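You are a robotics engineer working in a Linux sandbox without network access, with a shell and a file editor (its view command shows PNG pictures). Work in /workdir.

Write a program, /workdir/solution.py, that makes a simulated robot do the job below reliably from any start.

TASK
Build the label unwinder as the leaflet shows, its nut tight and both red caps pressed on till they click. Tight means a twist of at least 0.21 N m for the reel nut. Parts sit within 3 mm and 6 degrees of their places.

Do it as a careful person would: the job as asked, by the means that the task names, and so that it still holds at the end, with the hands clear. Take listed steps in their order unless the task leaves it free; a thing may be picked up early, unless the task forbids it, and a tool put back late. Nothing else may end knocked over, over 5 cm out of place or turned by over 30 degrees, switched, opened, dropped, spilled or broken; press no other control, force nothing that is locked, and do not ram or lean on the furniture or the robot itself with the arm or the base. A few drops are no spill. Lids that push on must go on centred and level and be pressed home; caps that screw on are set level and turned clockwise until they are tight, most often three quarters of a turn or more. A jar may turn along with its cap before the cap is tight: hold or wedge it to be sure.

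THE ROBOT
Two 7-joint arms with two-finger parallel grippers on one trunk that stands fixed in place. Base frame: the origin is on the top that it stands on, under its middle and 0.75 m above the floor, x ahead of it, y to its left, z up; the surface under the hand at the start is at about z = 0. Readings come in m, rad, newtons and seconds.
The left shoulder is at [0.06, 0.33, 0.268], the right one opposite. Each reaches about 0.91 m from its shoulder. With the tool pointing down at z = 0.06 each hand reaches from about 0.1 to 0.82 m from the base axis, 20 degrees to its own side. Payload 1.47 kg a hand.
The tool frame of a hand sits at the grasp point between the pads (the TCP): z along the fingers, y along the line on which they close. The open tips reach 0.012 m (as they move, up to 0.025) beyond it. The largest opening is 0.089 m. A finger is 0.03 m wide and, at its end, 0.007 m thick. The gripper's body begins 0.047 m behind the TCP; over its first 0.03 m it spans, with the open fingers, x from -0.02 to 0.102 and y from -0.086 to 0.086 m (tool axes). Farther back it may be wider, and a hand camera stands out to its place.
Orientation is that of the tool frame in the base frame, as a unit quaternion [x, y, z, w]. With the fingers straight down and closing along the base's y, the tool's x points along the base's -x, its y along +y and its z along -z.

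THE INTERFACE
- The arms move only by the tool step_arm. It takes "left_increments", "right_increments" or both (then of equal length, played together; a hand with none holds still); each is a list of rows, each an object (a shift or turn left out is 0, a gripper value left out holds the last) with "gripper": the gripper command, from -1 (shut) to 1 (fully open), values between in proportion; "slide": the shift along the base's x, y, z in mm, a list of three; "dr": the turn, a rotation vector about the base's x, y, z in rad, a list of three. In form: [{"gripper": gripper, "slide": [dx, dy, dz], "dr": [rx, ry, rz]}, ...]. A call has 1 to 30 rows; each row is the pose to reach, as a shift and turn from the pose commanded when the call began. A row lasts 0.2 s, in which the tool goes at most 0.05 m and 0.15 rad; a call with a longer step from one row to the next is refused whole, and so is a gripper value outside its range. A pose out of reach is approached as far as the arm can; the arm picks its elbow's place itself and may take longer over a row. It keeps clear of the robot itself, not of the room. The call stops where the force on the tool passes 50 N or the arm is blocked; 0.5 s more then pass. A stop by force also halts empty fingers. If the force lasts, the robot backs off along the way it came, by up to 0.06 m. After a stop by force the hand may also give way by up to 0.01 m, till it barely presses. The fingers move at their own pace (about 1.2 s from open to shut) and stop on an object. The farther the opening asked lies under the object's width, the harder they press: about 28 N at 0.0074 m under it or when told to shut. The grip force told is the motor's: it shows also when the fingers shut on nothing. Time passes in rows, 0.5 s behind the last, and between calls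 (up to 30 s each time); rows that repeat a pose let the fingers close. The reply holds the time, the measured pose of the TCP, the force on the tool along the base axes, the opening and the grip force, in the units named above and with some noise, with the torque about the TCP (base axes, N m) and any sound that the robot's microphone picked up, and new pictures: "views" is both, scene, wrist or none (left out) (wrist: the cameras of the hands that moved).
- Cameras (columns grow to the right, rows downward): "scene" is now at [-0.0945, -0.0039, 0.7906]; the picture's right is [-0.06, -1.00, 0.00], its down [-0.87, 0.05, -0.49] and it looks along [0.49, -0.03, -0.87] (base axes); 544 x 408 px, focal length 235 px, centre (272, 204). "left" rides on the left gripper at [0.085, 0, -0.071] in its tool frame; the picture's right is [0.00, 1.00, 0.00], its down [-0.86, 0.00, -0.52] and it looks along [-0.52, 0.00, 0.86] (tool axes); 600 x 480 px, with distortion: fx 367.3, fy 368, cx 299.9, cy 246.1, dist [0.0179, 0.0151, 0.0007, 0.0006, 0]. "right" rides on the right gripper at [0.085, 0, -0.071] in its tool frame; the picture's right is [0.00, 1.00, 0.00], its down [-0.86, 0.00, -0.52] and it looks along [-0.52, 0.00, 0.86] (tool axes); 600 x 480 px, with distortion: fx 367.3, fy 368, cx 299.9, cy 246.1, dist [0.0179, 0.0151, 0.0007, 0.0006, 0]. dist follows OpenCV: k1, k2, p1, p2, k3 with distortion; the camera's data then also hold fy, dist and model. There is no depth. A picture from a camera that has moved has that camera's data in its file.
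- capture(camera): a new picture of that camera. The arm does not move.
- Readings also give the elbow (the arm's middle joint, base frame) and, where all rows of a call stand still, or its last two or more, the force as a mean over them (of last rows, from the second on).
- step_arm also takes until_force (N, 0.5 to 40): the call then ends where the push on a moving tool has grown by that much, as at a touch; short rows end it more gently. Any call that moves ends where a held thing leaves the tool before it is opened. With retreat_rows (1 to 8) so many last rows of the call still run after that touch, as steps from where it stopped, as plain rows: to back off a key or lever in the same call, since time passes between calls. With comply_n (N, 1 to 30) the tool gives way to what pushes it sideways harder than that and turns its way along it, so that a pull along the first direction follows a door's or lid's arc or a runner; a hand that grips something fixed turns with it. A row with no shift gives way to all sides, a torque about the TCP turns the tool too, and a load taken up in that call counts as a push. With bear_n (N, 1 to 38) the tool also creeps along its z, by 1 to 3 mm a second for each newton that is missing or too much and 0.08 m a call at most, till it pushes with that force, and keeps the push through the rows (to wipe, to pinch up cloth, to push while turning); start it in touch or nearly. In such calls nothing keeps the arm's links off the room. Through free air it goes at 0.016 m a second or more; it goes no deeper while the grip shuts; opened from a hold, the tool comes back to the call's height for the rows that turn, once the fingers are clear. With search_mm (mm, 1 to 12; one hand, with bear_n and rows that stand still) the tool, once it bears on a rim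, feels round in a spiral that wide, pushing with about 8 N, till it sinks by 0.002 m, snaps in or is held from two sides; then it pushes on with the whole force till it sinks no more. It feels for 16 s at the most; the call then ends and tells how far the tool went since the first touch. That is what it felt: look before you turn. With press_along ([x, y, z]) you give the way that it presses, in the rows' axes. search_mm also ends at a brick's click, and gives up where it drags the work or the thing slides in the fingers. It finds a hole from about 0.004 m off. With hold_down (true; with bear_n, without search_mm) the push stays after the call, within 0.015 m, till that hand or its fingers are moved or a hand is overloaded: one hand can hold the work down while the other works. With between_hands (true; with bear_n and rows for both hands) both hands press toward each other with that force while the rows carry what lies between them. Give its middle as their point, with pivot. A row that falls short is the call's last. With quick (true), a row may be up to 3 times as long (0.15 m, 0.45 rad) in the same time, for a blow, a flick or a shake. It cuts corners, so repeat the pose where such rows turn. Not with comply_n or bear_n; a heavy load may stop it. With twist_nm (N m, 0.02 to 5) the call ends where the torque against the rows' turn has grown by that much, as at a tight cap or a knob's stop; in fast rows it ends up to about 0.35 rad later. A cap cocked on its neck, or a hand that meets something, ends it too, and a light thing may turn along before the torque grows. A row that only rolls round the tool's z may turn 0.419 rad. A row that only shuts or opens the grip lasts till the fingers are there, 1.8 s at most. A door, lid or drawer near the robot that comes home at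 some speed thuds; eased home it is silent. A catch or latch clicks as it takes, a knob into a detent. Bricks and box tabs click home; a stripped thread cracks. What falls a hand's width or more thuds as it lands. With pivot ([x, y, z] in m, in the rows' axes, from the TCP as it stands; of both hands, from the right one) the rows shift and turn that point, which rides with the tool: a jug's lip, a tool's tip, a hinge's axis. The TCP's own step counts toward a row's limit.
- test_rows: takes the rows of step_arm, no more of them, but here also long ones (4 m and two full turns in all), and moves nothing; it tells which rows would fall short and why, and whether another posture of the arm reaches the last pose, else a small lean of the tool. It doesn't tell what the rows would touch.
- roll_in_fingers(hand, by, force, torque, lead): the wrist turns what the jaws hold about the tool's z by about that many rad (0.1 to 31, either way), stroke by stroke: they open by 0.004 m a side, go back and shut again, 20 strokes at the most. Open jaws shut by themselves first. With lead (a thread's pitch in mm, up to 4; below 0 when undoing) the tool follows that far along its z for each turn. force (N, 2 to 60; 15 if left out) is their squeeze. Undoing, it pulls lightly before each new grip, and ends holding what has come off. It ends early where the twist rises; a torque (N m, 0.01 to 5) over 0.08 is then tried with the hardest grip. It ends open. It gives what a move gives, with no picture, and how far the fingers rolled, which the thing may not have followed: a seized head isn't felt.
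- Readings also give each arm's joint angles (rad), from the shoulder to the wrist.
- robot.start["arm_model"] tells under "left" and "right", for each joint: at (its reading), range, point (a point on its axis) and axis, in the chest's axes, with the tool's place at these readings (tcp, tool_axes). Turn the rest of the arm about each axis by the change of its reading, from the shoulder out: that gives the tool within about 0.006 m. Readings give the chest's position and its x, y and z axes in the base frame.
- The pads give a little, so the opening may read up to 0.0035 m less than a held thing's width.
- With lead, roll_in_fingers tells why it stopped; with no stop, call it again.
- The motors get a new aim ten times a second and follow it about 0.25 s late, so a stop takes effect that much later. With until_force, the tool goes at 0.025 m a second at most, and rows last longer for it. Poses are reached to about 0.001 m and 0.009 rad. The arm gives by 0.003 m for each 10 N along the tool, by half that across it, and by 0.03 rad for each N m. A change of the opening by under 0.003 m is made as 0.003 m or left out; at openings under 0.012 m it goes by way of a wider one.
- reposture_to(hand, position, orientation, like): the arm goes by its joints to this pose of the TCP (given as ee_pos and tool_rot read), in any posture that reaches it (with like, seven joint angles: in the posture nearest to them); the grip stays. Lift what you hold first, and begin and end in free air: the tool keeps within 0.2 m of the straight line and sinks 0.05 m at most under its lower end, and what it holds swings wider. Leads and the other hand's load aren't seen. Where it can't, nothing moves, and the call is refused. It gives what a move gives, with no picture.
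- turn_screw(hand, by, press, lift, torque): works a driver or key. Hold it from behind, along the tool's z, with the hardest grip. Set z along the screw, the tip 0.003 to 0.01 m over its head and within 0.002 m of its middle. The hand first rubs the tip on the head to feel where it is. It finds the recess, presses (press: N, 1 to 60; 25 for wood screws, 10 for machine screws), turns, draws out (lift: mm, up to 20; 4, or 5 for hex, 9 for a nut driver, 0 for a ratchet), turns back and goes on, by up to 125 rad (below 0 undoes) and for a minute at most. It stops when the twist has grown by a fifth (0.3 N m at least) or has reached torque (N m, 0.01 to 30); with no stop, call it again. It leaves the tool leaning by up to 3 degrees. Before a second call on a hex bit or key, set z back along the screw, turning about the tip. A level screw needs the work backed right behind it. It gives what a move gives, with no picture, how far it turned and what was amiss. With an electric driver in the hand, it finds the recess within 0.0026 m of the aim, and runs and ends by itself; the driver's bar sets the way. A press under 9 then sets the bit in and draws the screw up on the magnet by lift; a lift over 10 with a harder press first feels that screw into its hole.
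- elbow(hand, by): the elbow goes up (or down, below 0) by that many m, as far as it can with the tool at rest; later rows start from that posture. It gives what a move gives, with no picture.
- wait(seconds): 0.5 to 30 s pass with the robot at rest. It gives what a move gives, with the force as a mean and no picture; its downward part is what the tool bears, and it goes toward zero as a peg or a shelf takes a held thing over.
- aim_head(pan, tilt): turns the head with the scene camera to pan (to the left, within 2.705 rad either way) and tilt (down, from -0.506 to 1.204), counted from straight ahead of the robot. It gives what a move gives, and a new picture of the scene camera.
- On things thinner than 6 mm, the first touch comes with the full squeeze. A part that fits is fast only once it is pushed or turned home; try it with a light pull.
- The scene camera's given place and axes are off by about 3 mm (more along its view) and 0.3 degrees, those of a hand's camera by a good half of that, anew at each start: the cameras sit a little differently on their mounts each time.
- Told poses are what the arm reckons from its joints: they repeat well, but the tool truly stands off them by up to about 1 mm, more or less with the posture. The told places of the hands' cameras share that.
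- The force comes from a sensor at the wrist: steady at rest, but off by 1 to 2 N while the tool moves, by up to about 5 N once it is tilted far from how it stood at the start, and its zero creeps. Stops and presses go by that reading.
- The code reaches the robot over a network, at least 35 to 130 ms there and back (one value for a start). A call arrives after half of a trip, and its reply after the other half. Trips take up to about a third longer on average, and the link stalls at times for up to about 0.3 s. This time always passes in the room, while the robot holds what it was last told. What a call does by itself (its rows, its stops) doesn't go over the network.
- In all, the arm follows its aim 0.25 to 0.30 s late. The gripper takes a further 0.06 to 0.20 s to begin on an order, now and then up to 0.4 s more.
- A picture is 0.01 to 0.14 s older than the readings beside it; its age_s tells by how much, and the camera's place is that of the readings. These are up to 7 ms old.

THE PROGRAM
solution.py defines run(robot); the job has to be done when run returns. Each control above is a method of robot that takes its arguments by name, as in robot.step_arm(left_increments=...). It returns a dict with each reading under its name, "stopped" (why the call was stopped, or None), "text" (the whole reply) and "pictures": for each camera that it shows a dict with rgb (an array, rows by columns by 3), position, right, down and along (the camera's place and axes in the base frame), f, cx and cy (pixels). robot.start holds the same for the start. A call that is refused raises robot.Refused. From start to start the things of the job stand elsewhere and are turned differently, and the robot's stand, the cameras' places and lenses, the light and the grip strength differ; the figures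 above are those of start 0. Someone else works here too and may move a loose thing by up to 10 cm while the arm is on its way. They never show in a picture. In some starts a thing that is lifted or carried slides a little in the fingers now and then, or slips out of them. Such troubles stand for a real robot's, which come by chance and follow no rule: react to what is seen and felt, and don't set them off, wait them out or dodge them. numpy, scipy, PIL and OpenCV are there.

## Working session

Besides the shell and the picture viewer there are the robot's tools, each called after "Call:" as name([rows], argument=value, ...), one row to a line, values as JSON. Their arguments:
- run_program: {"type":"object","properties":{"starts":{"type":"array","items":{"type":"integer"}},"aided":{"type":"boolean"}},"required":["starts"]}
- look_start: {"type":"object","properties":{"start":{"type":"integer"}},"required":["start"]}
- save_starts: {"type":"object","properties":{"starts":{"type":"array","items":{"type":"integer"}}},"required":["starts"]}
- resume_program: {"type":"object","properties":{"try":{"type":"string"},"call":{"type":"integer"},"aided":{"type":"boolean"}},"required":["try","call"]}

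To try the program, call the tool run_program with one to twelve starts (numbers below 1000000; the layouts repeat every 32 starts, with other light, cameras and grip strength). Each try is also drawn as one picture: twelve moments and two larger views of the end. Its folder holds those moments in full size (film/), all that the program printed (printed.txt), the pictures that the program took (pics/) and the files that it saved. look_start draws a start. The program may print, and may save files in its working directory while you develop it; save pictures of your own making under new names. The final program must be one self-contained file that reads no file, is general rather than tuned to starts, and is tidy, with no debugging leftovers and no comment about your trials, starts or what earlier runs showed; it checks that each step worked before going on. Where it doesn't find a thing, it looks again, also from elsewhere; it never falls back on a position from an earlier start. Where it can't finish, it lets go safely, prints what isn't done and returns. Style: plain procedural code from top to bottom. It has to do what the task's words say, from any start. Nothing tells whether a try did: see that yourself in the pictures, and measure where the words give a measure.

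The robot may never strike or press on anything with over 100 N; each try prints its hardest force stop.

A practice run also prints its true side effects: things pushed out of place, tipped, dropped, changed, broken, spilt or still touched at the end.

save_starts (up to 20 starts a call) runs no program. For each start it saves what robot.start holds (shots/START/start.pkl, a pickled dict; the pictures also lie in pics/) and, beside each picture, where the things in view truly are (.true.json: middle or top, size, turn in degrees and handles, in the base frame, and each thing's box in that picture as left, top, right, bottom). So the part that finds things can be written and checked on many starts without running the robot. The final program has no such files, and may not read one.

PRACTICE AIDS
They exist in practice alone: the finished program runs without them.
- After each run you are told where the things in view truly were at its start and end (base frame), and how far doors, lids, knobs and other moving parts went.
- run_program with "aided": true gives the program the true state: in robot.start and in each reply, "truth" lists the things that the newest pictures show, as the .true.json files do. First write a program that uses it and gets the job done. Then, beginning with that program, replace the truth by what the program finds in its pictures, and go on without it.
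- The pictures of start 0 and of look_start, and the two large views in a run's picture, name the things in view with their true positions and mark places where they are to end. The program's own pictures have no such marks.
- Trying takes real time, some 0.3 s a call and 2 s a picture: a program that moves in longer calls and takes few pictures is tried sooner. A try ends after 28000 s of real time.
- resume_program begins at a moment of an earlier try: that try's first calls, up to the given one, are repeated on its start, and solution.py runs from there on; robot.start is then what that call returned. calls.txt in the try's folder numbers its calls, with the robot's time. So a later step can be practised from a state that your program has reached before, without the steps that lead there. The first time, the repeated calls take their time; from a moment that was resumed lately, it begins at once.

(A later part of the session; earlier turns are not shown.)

View /workdir/a.png

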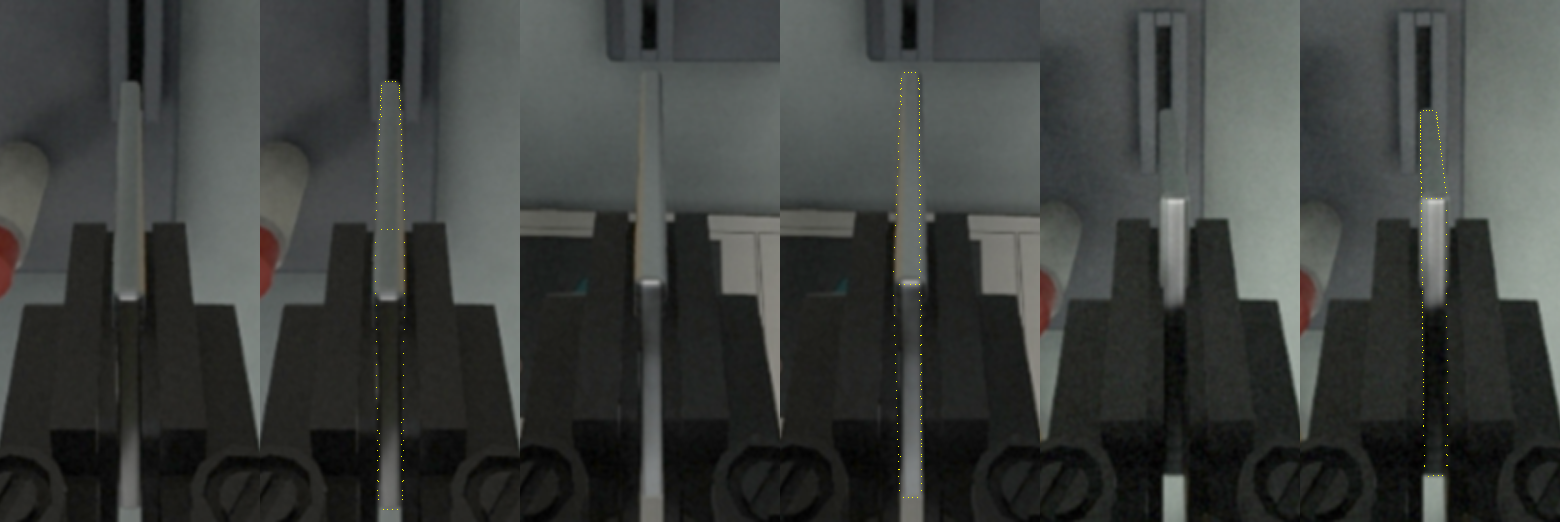

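```bash
cd /workdir && ls && cat build.sh && wc -l src/*.py && cat src/a_basic.py src/b_shapes.py
```

```text
__pycache__
a.png
b.png
ba.py
base0.py
build.sh
cache.py
collect.py
colstat.py
dev.py
dims.py
dv.py
e1.py
e2.py
e3.py
e3x.py
e4.py
ed.py
exp.sh
exp1.py
exp2.py
expbase.py
inject.py
kin.py
lay.py
lay0.png
lay1.png
mont.py
o1.txt
o2.txt
pics
q1.py
q2.py
q3.py
q4.py
q5.py
q6.py
r1.py
r2.py
r3.py
r4.py
r5.py
r6.py
r7.py
rect.py
resume.py
runs
shots
sm.py
solution.py
src
src_v018
src_v020
start0
t1.py
t2.py
t3.py
t4.py
t5.py
t5.py.new
t6.py
t7.py
t8.py
t9.py
tab.py
th1.py
trk.py
u1.py
u2.py
u3.py
u4.py
#!/bin/sh
cd /workdir; cat src/[a-y]_*.py dev.py > solution.py; python3 -m py_compile solution.py && wc -l solution.py
  121 src/a_basic.py
  117 src/b_shapes.py
  136 src/c_kin.py
  115 src/d_move.py
  276 src/e_see.py
  195 src/f_find.py
  183 src/g_look.py
  250 src/h_plan.py
  338 src/i_work.py
 1731 total
"""Builds the label unwinder: bush, disc, roll, disc, nut, two rollers, two caps and the peel plate."""
import functools
import itertools

import cv2
import numpy as np
from scipy.spatial.transform import Rotation

HANDS = ("left", "right")
UP = np.array([0.0, 0.0, 1.0])

# What is known at the moment: the robot, its last readings and the things found so far.
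state = {}


class Trouble(Exception):
    """Something did not work, and may be tried again."""


class Failure(Exception):
    """The job cannot be finished."""


# ---------------------------------------------------------------- geometry

def unit(v):
    v = np.asarray(v, float)
    return v / np.maximum(np.linalg.norm(v, axis=-1, keepdims=True), 1e-12)


def length(v):
    return np.linalg.norm(v, axis=-1)


def turn(vector):
    return Rotation.from_rotvec(vector).as_matrix()


def turn_between(start, end):
    return Rotation.from_matrix(end @ np.swapaxes(start, -1, -2)).as_rotvec()


def wrap(angle):
    return (angle + np.pi) % (2 * np.pi) - np.pi


def heading(angle):
    return np.stack([np.cos(angle), np.sin(angle), np.zeros_like(angle)], -1)


def bearing(v):
    return np.arctan2(v[..., 1], v[..., 0])


def apply(matrices, vectors):
    return np.einsum("...ij,...j->...i", matrices, vectors)


def hand_frame(yaw, lean=0.0):
    """The tool pointing down with its camera towards yaw; a positive lean raises the camera's side."""
    side = heading(yaw)
    x = np.cos(lean) * side + np.sin(lean) * UP
    z = np.sin(lean) * side - np.cos(lean) * UP
    return np.column_stack([x, np.cross(z, x), z])


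def frame_along(axis):
    """A frame whose z is the axis and whose y is level (or a frame for each row of axes)."""
    z = unit(axis)
    y = heading(bearing(z) + np.pi / 2)
    return np.stack([np.cross(y, z), y, z], -1)


def box(low, high):
    low, high = np.array(low, float), np.array(high, float)
    return dict(centre=(low + high) / 2, frame=np.eye(3), half=(high - low) / 2, round=False)


def drum(radius, low, high, x=0.0, y=0.0):
    return dict(box([x - radius, y - radius, low], [x + radius, y + radius, high]), round=True)


def rod(start, end, radius):
    start, end = np.array(start, float), np.array(end, float)
    half = np.array([radius, radius, length(end - start) / 2])
    return dict(centre=(start + end) / 2, frame=frame_along(end - start), half=half, round=True)


def placed(solids, place, frame):
    return [dict(s, centre=place + frame @ s["centre"], frame=frame @ s["frame"]) for s in solids]


def distance_to(points, solids):
    """The distance of each point from the nearest solid, negative inside."""
    nearest = np.full(points.shape[:-1], 1.0)
    for solid in solids:
        local = np.abs((points - solid["centre"]) @ solid["frame"])
        if solid["round"]:
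            local = np.stack([np.hypot(local[..., 0], local[..., 1]), local[..., 2]], -1) - solid["half"][1:]
        else:
            local = local - solid["half"]
        nearest = np.minimum(nearest, length(np.maximum(local, 0)) + np.minimum(local.max(-1), 0))
    return nearest


def hidden(eye, points, solids, shrink=0.0003):
    """Whether a solid stands between the eye and each point."""
    blocked = np.zeros(np.broadcast_shapes(np.shape(eye), points.shape)[:-1], bool)
    for solid in solids:
        half = solid["half"] - shrink
        start = (eye - solid["centre"]) @ solid["frame"]
        ray = (points - eye) @ solid["frame"] + 1e-12
        first, second = (-half - start) / ray, (half - start) / ray
        enter, leave = np.minimum(first, second).max(-1), np.maximum(first, second).min(-1)
        if solid["round"]:
            a = np.sum(ray[..., :2] ** 2, -1)
            b = np.sum(ray[..., :2] * start[..., :2], -1)
            root = np.sqrt(np.maximum(b * b - a * (np.sum(start[..., :2] ** 2, -1) - half[0] ** 2), 0))
            enter, leave = np.maximum(enter, (-b - root) / a), np.minimum(leave, (-b + root) / a)
        blocked |= (enter < leave) & (enter < 1) & (leave > 0)
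    return blocked


# ---------------------------------------------------------------- the things of the job (m, in their own axes)

BOARD_TOP = 0.008
BASE_TOP = 0.016
SPINDLE = np.array([-0.050, 0.0, 0.108])
PINS = np.array([[0.060, -0.022, 0.082], [0.035, 0.032, 0.082]])
SLOT = np.array([0.100, 0.029, 0.034])
PLATE_IN_RACK = np.array([0.060, 0.040, 0.038])
LEAFLET_SLOPE = np.arctan2(0.265, 0.185)

BOARDS = ("reel board", "guide board")

SHAPES = {
    "bush": [drum(0.016, -0.006, 0.006)],
    "disc": [drum(0.048, -0.0105, -0.0075), drum(0.012, -0.0075, 0.0105)],
    "roll": [drum(0.028, -0.021, 0.021)],
    "nut": [drum(0.0095, -0.008, -0.003), drum(0.0138, -0.003, 0.008)],
    "roller": [drum(0.010, -0.0275, 0.0275)],
    "cap": [drum(0.008, -0.008, 0.006)],
    "plate": [box([-0.0017, -0.0217, -0.030], [0.0017, 0.0217, 0.0297])],
    "base": [box([-0.115, -0.065, 0.0075], [0.115, 0.065, 0.0145]),
             drum(0.0039, BASE_TOP, 0.1073, *SPINDLE[:2]), drum(0.0031, 0.1073, SPINDLE[2], *SPINDLE[:2]),
             drum(0.0029, BASE_TOP, 0.081, *PINS[0, :2]), drum(0.0029, BASE_TOP, 0.081, *PINS[1, :2]),
             box(SLOT - [0.0077, 0.0268, SLOT[2] - BASE_TOP], SLOT + [0.0077, 0.0268, 0])],
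    "reel board": [box([-0.120, -0.095, 0], [0.120, 0.095, BOARD_TOP])],
    "guide board": [box([-0.090, -0.075, 0], [0.090, 0.075, BOARD_TOP]),
                    drum(0.0024, BOARD_TOP, 0.024, -0.055, 0.040), drum(0.0024, BOARD_TOP, 0.024, 0.0, 0.040),
                    box([0.0514, 0.0123, BOARD_TOP], [0.0568, 0.0677, 0.0218]),
                    box([0.0632, 0.0123, BOARD_TOP], [0.0686, 0.0677, 0.0218])],
    "leaflet": placed([box([-0.21, 0, -0.16], [0.21, 0.32, 0])], 0.0055 * UP, turn([LEAFLET_SLOPE, 0, 0])),
}

# Edges that lie within a face: bores, the roll's core and the slots.
OPENINGS = {
    "bush": [drum(0.0044, z, z) for z in (-0.006, 0.006)],
    "disc": [drum(0.0044, z, z) for z in (-0.0105, 0.0105)],
    "roll": [drum(0.0126, z, z) for z in (-0.021, 0.021)],
    "nut": [drum(0.0041, z, z) for z in (-0.008, 0.008)],
    "roller": [drum(0.0034, z, z) for z in (-0.0275, 0.0275)],
    "cap": [drum(0.003, -0.008, -0.008)],
    "base": [box(SLOT - [0.00265, 0.0226, 0], SLOT + [0.00265, 0.0226, 0])],
}

TABLE = box([-2, -2, -1], [2, 2, 0])
SLAB = box([-0.115, -0.065, 0], [0.115, 0.065, BASE_TOP])
SHOULDERS = {"left": np.array([0.06, 0.33, 0.268]), "right": np.array([0.06, -0.33, 0.268])}
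HEAD = box([-0.17, -0.07, 0.70], [-0.05, 0.07, 0.85])
TRUNK = [drum(0.053, 0, 0.08), box([-0.11, -0.026, 0.075], [0.072, 0.026, 0.11]),
         rod([0, 0, 0.11], [-0.107, 0, 0.70], 0.022),
         drum(0.065, 0, 0.30, *SHOULDERS["left"][:2]), drum(0.065, 0, 0.30, *SHOULDERS["right"][:2])]
# The robot lets no hand come as close as this to the feet of its arms.
KEEP_OUT = [drum(0.084, 0, 0.15, *shoulder[:2]) for shoulder in SHOULDERS.values()]


def thing(kind, place, frame, **more):
    return dict(kind=kind, place=np.array(place, float), frame=frame, **more)


def body(item):
    return placed(SHAPES[item["kind"]], item["place"], item["frame"])


def point_of(item, local):
    return item["place"] + item["frame"] @ local


def known(kind):
    return [item for item in state["things"] if item["kind"] == kind]


def others(skip):
    return [item for item in state["things"] if not any(item is other for other in skip)]


def bodies(skip=()):
    return [solid for item in others(skip) for solid in body(item)]


def within(solids, middle, radius):
    return [solid for solid in solids if distance_to(middle, [solid]) < radius]


def covers(skip, middle, radius):
    """The solids round a place that may stand in front of something: all but the flat boards."""
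    standing = [solid for item in others(skip) for solid in body(item)[item["kind"] in BOARDS:]]
    return within(standing + TRUNK, middle, radius)


def floors(skip=()):
    """The flat things that parts rest on: the table, the boards, the base's slab and level discs."""
    flat = [item for item in others(skip) if item["kind"] in BOARDS + ("disc",) and item["frame"][2, 2] > 0.999]
    slabs = [placed([SLAB], base["place"], base["frame"])[0] for base in known("base")]
    return [TABLE] + slabs + [body(item)[0] for item in flat]


def top_of(solid):
    return solid["centre"][2] + solid["half"][2]


def ground(points, skip=()):
    """The height of the uppermost flat thing at each point's place."""
    return np.max([top_of(solid) * (distance_to(points * [1, 1, 0] + solid["centre"] * UP, [solid]) < 0)
                   for solid in floors(skip)], 0)


def walls():
    """The room closes in behind the leaflet and to the right of the work."""
    for leaflet in known("leaflet"):
        def local(point):
            return (point - leaflet["place"]) @ leaflet["frame"]
        back = max(0.17, local(SHOULDERS["left"])[1] + 0.125)
        right = max([local(SHOULDERS["right"])[0] + 0.24] + [local(t["place"])[0] + 0.13 for t in state["things"]])
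        return placed([box([-2, back, 0], [2, 2, 2]), box([right, -2, 0], [2, 2, 2])],
                      leaflet["place"], leaflet["frame"])
    return []
```

```bash
cd /workdir && cat src/i_work.py
```

```text
# ---------------------------------------------------------------- taking and setting down

def holding(hand):
    load, opening = state["load"][hand], opening_of(hand)
    return load is not None and max(0.0012, load["width"] - 0.0045) < opening < load["width"] + 0.0025


def check_hold(hand):
    if not holding(hand):
        raise Trouble(f"the {state['load'][hand]['kind']} has left the fingers")


def in_world(hand):
    """The held part in the base frame."""
    load, (tcp, frame) = state["load"][hand], pose_of(hand)
    return thing(load["kind"], tcp + frame @ load["place"], frame @ load["frame"], sure=False)


def measure_load(hand, picture):
    """Sees how the part really sits between the fingers."""
    check_hold(hand)
    load, (tcp, frame) = state["load"][hand], picture["tool"]
    half, tip = load["width"] / 2, tip_reach(opening_of(hand))
    fingers = [box([-0.015, low, tip - 0.06], [0.015, low + 0.01, tip]) for low in (half, -half - 0.01)]
    own = dict(picture, position=(picture["position"] - tcp) @ frame, axes=frame.T @ picture["axes"],
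               clear=np.pad(np.ones(np.subtract(picture["clear"].shape, 8), np.float32), 4))
    swivel = 0.04 if load["kind"] != "plate" else 0.1 if load["across"] else 0.01
    seen = settle(load, [own], [0.004, 0.001, 0.001, 0.005, swivel, 0.005], [0.004, 0.0005, 0.003, 0, 0.1, 0], fingers)
    if seen["support"] < 0.55:
        slid = settle(load, [own], [0.01, 0.001, 0.01, 0.005, 0.2, 0.005], [0.01, 0.0005, 0.01, 0, 0.3, 0], fingers, count=60)
        note("slid", slid, load)
        seen = slid if slid["support"] > seen["support"] + 0.1 else seen
    note("load", seen, load)
    load.update(seen)


def let_go(hand):
    """Opens the fingers a little; the part is noted where it was left."""
    check_hold(hand)
    item = in_world(hand)
    set_opening(hand, state["load"][hand]["width"] + RELEASE)
    state["load"][hand] = None
    state["things"].append(item)
    return item


def last_look(hand, item):
    """Where a part stands, as seen from right above it just before it is taken."""
    picture = snap(hand)
    solids = covers([item], item["place"], 0.2) + within(floors([item]), item["place"], 0.1)
    seen = settle(item, [picture], [0.005, 0.005, 0.0003, 0.01, 0.01, 0.05], [0.004, 0.004, 0, 0, 0, 0.05], solids)
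    note("hover", seen, item)
    if seen["support"] < (0.4 if item["kind"] == "plate" else 0.5) or length(seen["place"] - item["place"]) > 0.006:
        item["sure"] = False
        raise Trouble(f"the {item['kind']} is not where it was")
    if right_way_round(seen, [picture], solids, 4) is not seen:
        item["sure"] = False
        raise Trouble(f"the {item['kind']} is the other way round")
    return seen["place"]


def pick_up(item, grip):
    """Takes a part as planned and lifts it clear."""
    hand, frame = use(grip["hand"]), grip["frame"]
    travel(hand, grip["joints"])
    set_opening(hand, grip["opening"])
    place = grip["place"] + (last_look(hand, item) - item["place"]) * [1, 1, 0] - grip["load"]["dig"] * UP
    for back in (0.02, 0):
        reply = glide(hand, place - back * frame[:, 2], frame, until_force=3, rest=1)
        if reply["stopped"]:
            break
    if length(pose_of(hand)[0] - place) < 0.0025:
        play(hand, [dict(gripper=-1)])
        tcp, facing = pose_of(hand)
        state["load"][hand] = dict(grip["load"], place=grip["load"]["place"] + (place - tcp) @ facing * [1, 0, 1],
                                   direct=grip["direct"])
    note("grip", hand, pose_of(hand)[0] - place, opening_of(hand), reply["stopped"])
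    if not holding(hand):
        state["load"][hand], item["sure"] = None, False
        state["failed grips"].append((grip["place"], frame))
        set_opening(hand, grip["opening"])
        glide(hand, place - HOVER * frame[:, 2], frame)
        raise Trouble(f"the fingers did not get round the {item['kind']}")
    state["things"] = others([item])
    base = known("base")[0]
    post = point_of(base, entry_of((item["place"] - base["place"]) @ base["frame"])) - item["place"]
    rise = post[2] + depth_below(item["kind"], item["frame"]) + 0.01 if length(post[:2]) < 0.005 else 0
    shift(hand, max(rise, 0.025) * UP, step=0.008)
    check_hold(hand)
    shift(hand, (HOVER - 0.025) * UP, rest=1)
    measure_load(hand, snap(hand))


def set_down(hand, seat):
    """Leaves the held part on a free spot, on its foot if that can be done."""
    options = resting_places(hand, state["load"][hand], seat)
    rest = next((option for option in options[:20] if route(hand, option["joints"])), None)
    if rest is None:
        raise Trouble(f"there is no place to set the {state['load'][hand]['kind']} down")
    note("set down", rest["place"], np.degrees(rest["lean"]), rest["drop"], rest["cost"])
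    travel(hand, rest["joints"])
    glide(hand, rest["place"] + 0.012 * UP, rest["frame"], until_force=3)
    glide(hand, rest["place"] - 0.001 * UP, rest["frame"], until_force=2, step=0.002)
    let_go(hand)
    shift(hand, -HOVER * rest["frame"][:, 2], step=0.012)


def loose(kind):
    return [item for item in known(kind) if "seat" not in item]


def take(kind, seat):
    """Gets a part of this kind into a hand or, if one of them is missing, looks for that first."""
    for item in loose(kind):
        if not item["sure"] and not inspect(item):
            state["last seen"][kind] = item["place"]
    if len(known(kind)) < [name for name, _ in STEPS].count(kind):
        return search(kind, state["last seen"][kind])
    plans = [(item, grip) for item in loose(kind) for grip in [plan_grip(item, seat)] if grip]
    if not plans:
        for item in loose(kind):
            item["sure"] = False
        raise Trouble(f"there is no way to take the {kind}")
    item, grip = min(plans, key=lambda plan: plan[1]["cost"])
    note("plan", item, grip["hand"], grip["direct"], np.degrees(grip["load"]["slant"]), grip["load"]["place"], grip["opening"], grip["cost"])
    pick_up(item, grip)


# ---------------------------------------------------------------- fitting

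def line_up(hand, seat):
    """Finds, by one picture of both, the pose in which the held part just meets its spindle, pin or slot."""
    load = state["load"][hand]
    plan = next((plan for plan in fittings(hand, load, seat) if route(hand, plan["joints"])), None)
    if plan is None:
        load["direct"] = False
        raise Trouble(f"the {hand} hand cannot bring the {load['kind']} to its place")
    travel(hand, plan["joints"])
    picture = snap(hand)
    measure_load(hand, picture)
    base = sight_base(picture)
    note("base", base, known("base")[0])
    if base["support"] < 0.45:
        find_base(hand)
        raise Trouble("the base is not where it was")
    frame = upright(load, plan["yaw"] + wrap(bearing(base["frame"][:, 0]) - bearing(known("base")[0]["frame"][:, 0])))
    move_base(base["place"], base["frame"])
    return point_of(base, entry_of(seat)) + depth_below(load["kind"], np.eye(3)) * UP - frame @ load["place"], frame


def lower(hand, aim, frame):
    """Lowers the tool slowly to the aim or till it meets something. Gives the height that is left."""
    left = pose_of(hand)[0][2] - aim[2]
    for short in np.append(np.arange(left - 0.027, 0.002, -0.027), 0):
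        if left > 0 and glide(hand, aim + short * UP, frame, until_force=3.5, step=0.001)["stopped"]:
            break
    check_hold(hand)
    return pose_of(hand)[0][2] - aim[2]


def slide_on(hand, seat):
    """Lowers the held part onto its spindle or pin or into the slot, feeling for the way wherever it catches."""
    entry, frame = line_up(hand, seat)
    load = state["load"][hand]
    end = entry[2] - entry_of(seat)[2] - depth_below(load["kind"], np.eye(3)) + release_height(load, seat) - 0.001
    glide(hand, entry + 0.015 * UP, frame, until_force=6)
    glide(hand, entry + 0.003 * UP, frame, until_force=6, step=0.003)
    aim, before, searches = np.append(entry[:2], end), np.inf, 0
    while searches < 3:
        left = lower(hand, aim, frame)
        note("left", left, (pose_of(hand)[0] - entry) @ frame, state["reading"][hand + "_force"])
        if left < 0.0035:
            return
        if left < before - 0.001:
            play(hand, [{}] * 4, bear_n=5, comply_n=1, press_along=[0, 0, -1])
        else:
            at_entry = pose_of(hand)[0][2] > entry[2] - 0.005
            reply = play(hand, [{}] * 3, bear_n=6, search_mm=4 if at_entry else 2, press_along=[0, 0, -1])
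            note("search", (pose_of(hand)[0] - entry) @ frame, str(reply["stopped"])[28:])
            searches += 1
        aim, before = np.append(pose_of(hand)[0][:2], end), left
    if pose_of(hand)[0][2] > end + 0.0035:
        shift(hand, (entry[2] + 0.015 - pose_of(hand)[0][2]) * UP, step=0.004)
        raise Trouble(f"the {load['kind']} did not go on")


def tighten(hand, nut):
    """Screws the nut down until the twist is well above what tight asks for. Tells whether it got so far."""
    frame = hand_frame(bearing(pose_of(hand)[1][:, 0]))
    place = nut["place"] - frame @ holds("nut", True)[0]["place"]
    set_opening(hand, GRIPS["nut"][0] + RELEASE)
    glide(hand, place * [1, 1, 0] + pose_of(hand)[0] * UP, frame, until_force=3, step=0.01)
    glide(hand, place, frame, until_force=3, step=0.004)
    for turns in (3, 3, 2, 1):
        reply = command("roll_in_fingers", hand=hand, by=2 * np.pi * turns, force=20, torque=0.32, lead=1.25)
        note("roll", pose_of(hand)[0] - place, reply["fingers rolled"], reply["stopped"], reply.get("heard"))
        if reply["stopped"]:
            break
    return "torque asked" in str(reply["stopped"])


def press_cap(hand, cap):
    """Presses the cap home with the shut fingertips, harder and harder. Tells whether it has clicked."""
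    frame = hand_frame(bearing(pose_of(hand)[1][:, 0]))
    place = cap["place"] + (0.012 + tip_reach(0)) * UP
    shift(hand, (place[2] + 0.001 - pose_of(hand)[0][2]) * UP, step=0.01, until_force=6)
    play(hand, [dict(gripper=-1)])
    glide(hand, place, frame)
    shift(hand, -0.01 * UP, until_force=3, step=0.001)
    for force in (15, 26, 38, 38):
        if not state["clicked"]:
            play(hand, [{}] * 8, bear_n=force)
            note("press", force, pose_of(hand)[0], state["reading"].get(hand + "_mean force"))
    shift(hand, 0.015 * UP, step=0.005)
    return state["clicked"]


def sight_on_post(item, seat, pictures):
    """Notes where on its post the pictures show a part; gives its height over the seat, or None if it isn't there."""
    base = known("base")[0]
    item.update(place=point_of(base, seat), frame=base["frame"])
    sightings = [sight_base(picture) for picture in pictures]
    base = max(sightings, key=lambda sighting: sighting["support"])
    if base["support"] < 0.45:
        return None
    move_base(base["place"], base["frame"])
    solids = covers([item], item["place"], 0.2)
    room = entry_of(seat)[2] + depth_below(item["kind"], np.eye(3)) - seat[2]
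    tries = [settle(dict(item, place=point_of(base, seat + height * UP), frame=base["frame"]), pictures,
                    [0.001, 0.001, 0.004, 0.03, 0.03, 0.03], [0.001, 0.001, 0.004, 0, 0, 0], solids, count=6)
             for height in np.arange(0, room, 0.006)]
    seen = max(tries, key=lambda sighting: sighting["support"])
    miss = (seen["place"] - base["place"]) @ base["frame"] - seat
    note("confirm", seen["support"], base["support"], miss, np.degrees(bearing(base["frame"][:, 0])))
    if seen["support"] < 0.45 or length(miss[:2]) > 0.003:
        return None
    item.update(place=point_of(known("base")[0], seat + miss * UP), frame=known("base")[0]["frame"], sure=True)
    return miss[2]


def seated(hand, item, seat):
    """Draws the hand back and sees whether the part is down on its seat, from more sides if there is doubt."""
    shift(hand, (0.165 - pose_of(hand)[0][2]) * UP, step=0.02, rest=1)
    over = joints_of(hand)
    height = sight_on_post(item, seat, [snap(hand)])
    if height is None or abs(height) > 0.0018:
        height = sight_on_post(item, seat, views(hand, point_of(known("base")[0], seat), CLOSE_VIEW, 2, [item]))
        travel(hand, over)
    if height is None:
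        raise Trouble(f"the {item['kind']} is not on its post")
    return height < 0.0025


def fit_part(hand, seat):
    """Puts the held part in its place and makes it fast."""
    kind, state["clicked"] = state["load"][hand]["kind"], False
    slide_on(hand, seat + dict(nut=0.007, cap=0.002).get(kind, 0) * UP)
    item = let_go(hand)
    fasten = dict(nut=tighten, cap=press_cap).get(kind)
    for _ in range(3 if fasten else 1):
        fast = fasten is None or fasten(hand, item)
        if seated(hand, item, seat) and fast:
            item["seat"] = seat
            return
    if fasten:
        raise Failure(f"the {kind} is on its post but does not get fast")
    raise Trouble(f"the {kind} is stuck above its seat")


# ---------------------------------------------------------------- the job

STEPS = ([(kind, np.append(SPINDLE[:2], height)) for kind, height in
          (("bush", 0.022), ("disc", 0.0385), ("roll", 0.052), ("disc", 0.0835), ("nut", 0.102))]
         + [(kind, np.append(pin[:2], height)) for kind, height in (("roller", 0.0435), ("cap", 0.080)) for pin in PINS]
         + [("plate", np.append(SLOT[:2], 0.046))])


def carrier():
    """The hand that holds a part, if any. A part that has slipped out of a hand is noted as astray."""
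    for hand in HANDS:
        if holding(hand):
            return hand
        if state["load"][hand]:
            state["last seen"][state["load"][hand]["kind"]] = in_world(hand)["place"]
            state["load"][hand] = None
    return None


def do_step(kind, seat):
    """Takes a part and fits it. One that is held badly is set down first and gripped anew."""
    mishaps = 0
    for _ in range(30):
        hand = carrier()
        try:
            if hand is None:
                take(kind, seat)
            elif state["load"][hand]["direct"]:
                return fit_part(hand, seat)
            else:
                set_down(hand, seat)
        except Trouble as trouble:
            print(f"Trying again: {trouble}.")
            mishaps += 1
            if mishaps == 9:
                break
            if hand and holding(hand) and mishaps % 3 == 0:
                state["load"][hand]["direct"] = False
    raise Failure(f"the {kind} could not be fitted")


def clear_hands(seat):
    """Sets down what a hand still holds and folds the arms away."""
    try:
        if carrier():
            set_down(carrier(), seat)
        for hand in HANDS:
            park(hand)
    except Trouble as trouble:
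        print(f"The hands stay where they are: {trouble}.")


def run(robot):
    state.update({"robot": robot, "reading": robot.start, "arm_model": robot.start["arm_model"],
                  "chest": np.array(robot.start["chest position"]), "things": [], "load": dict.fromkeys(HANDS),
                  "mount": {}, "table colour": {}, "active": "right", "failed grips": [], "last seen": {},
                  "clicked": False})
    waiting = list(STEPS)
    try:
        survey()
        while waiting:
            do_step(*waiting[0])
            waiting.pop(0)
        print("The unwinder is built.")
    except (Trouble, Failure) as cause:
        print(f"Stopped: {cause}. Not fitted: {', '.join(kind for kind, _ in waiting)}.")
    clear_hands((waiting or STEPS)[0][1])
```

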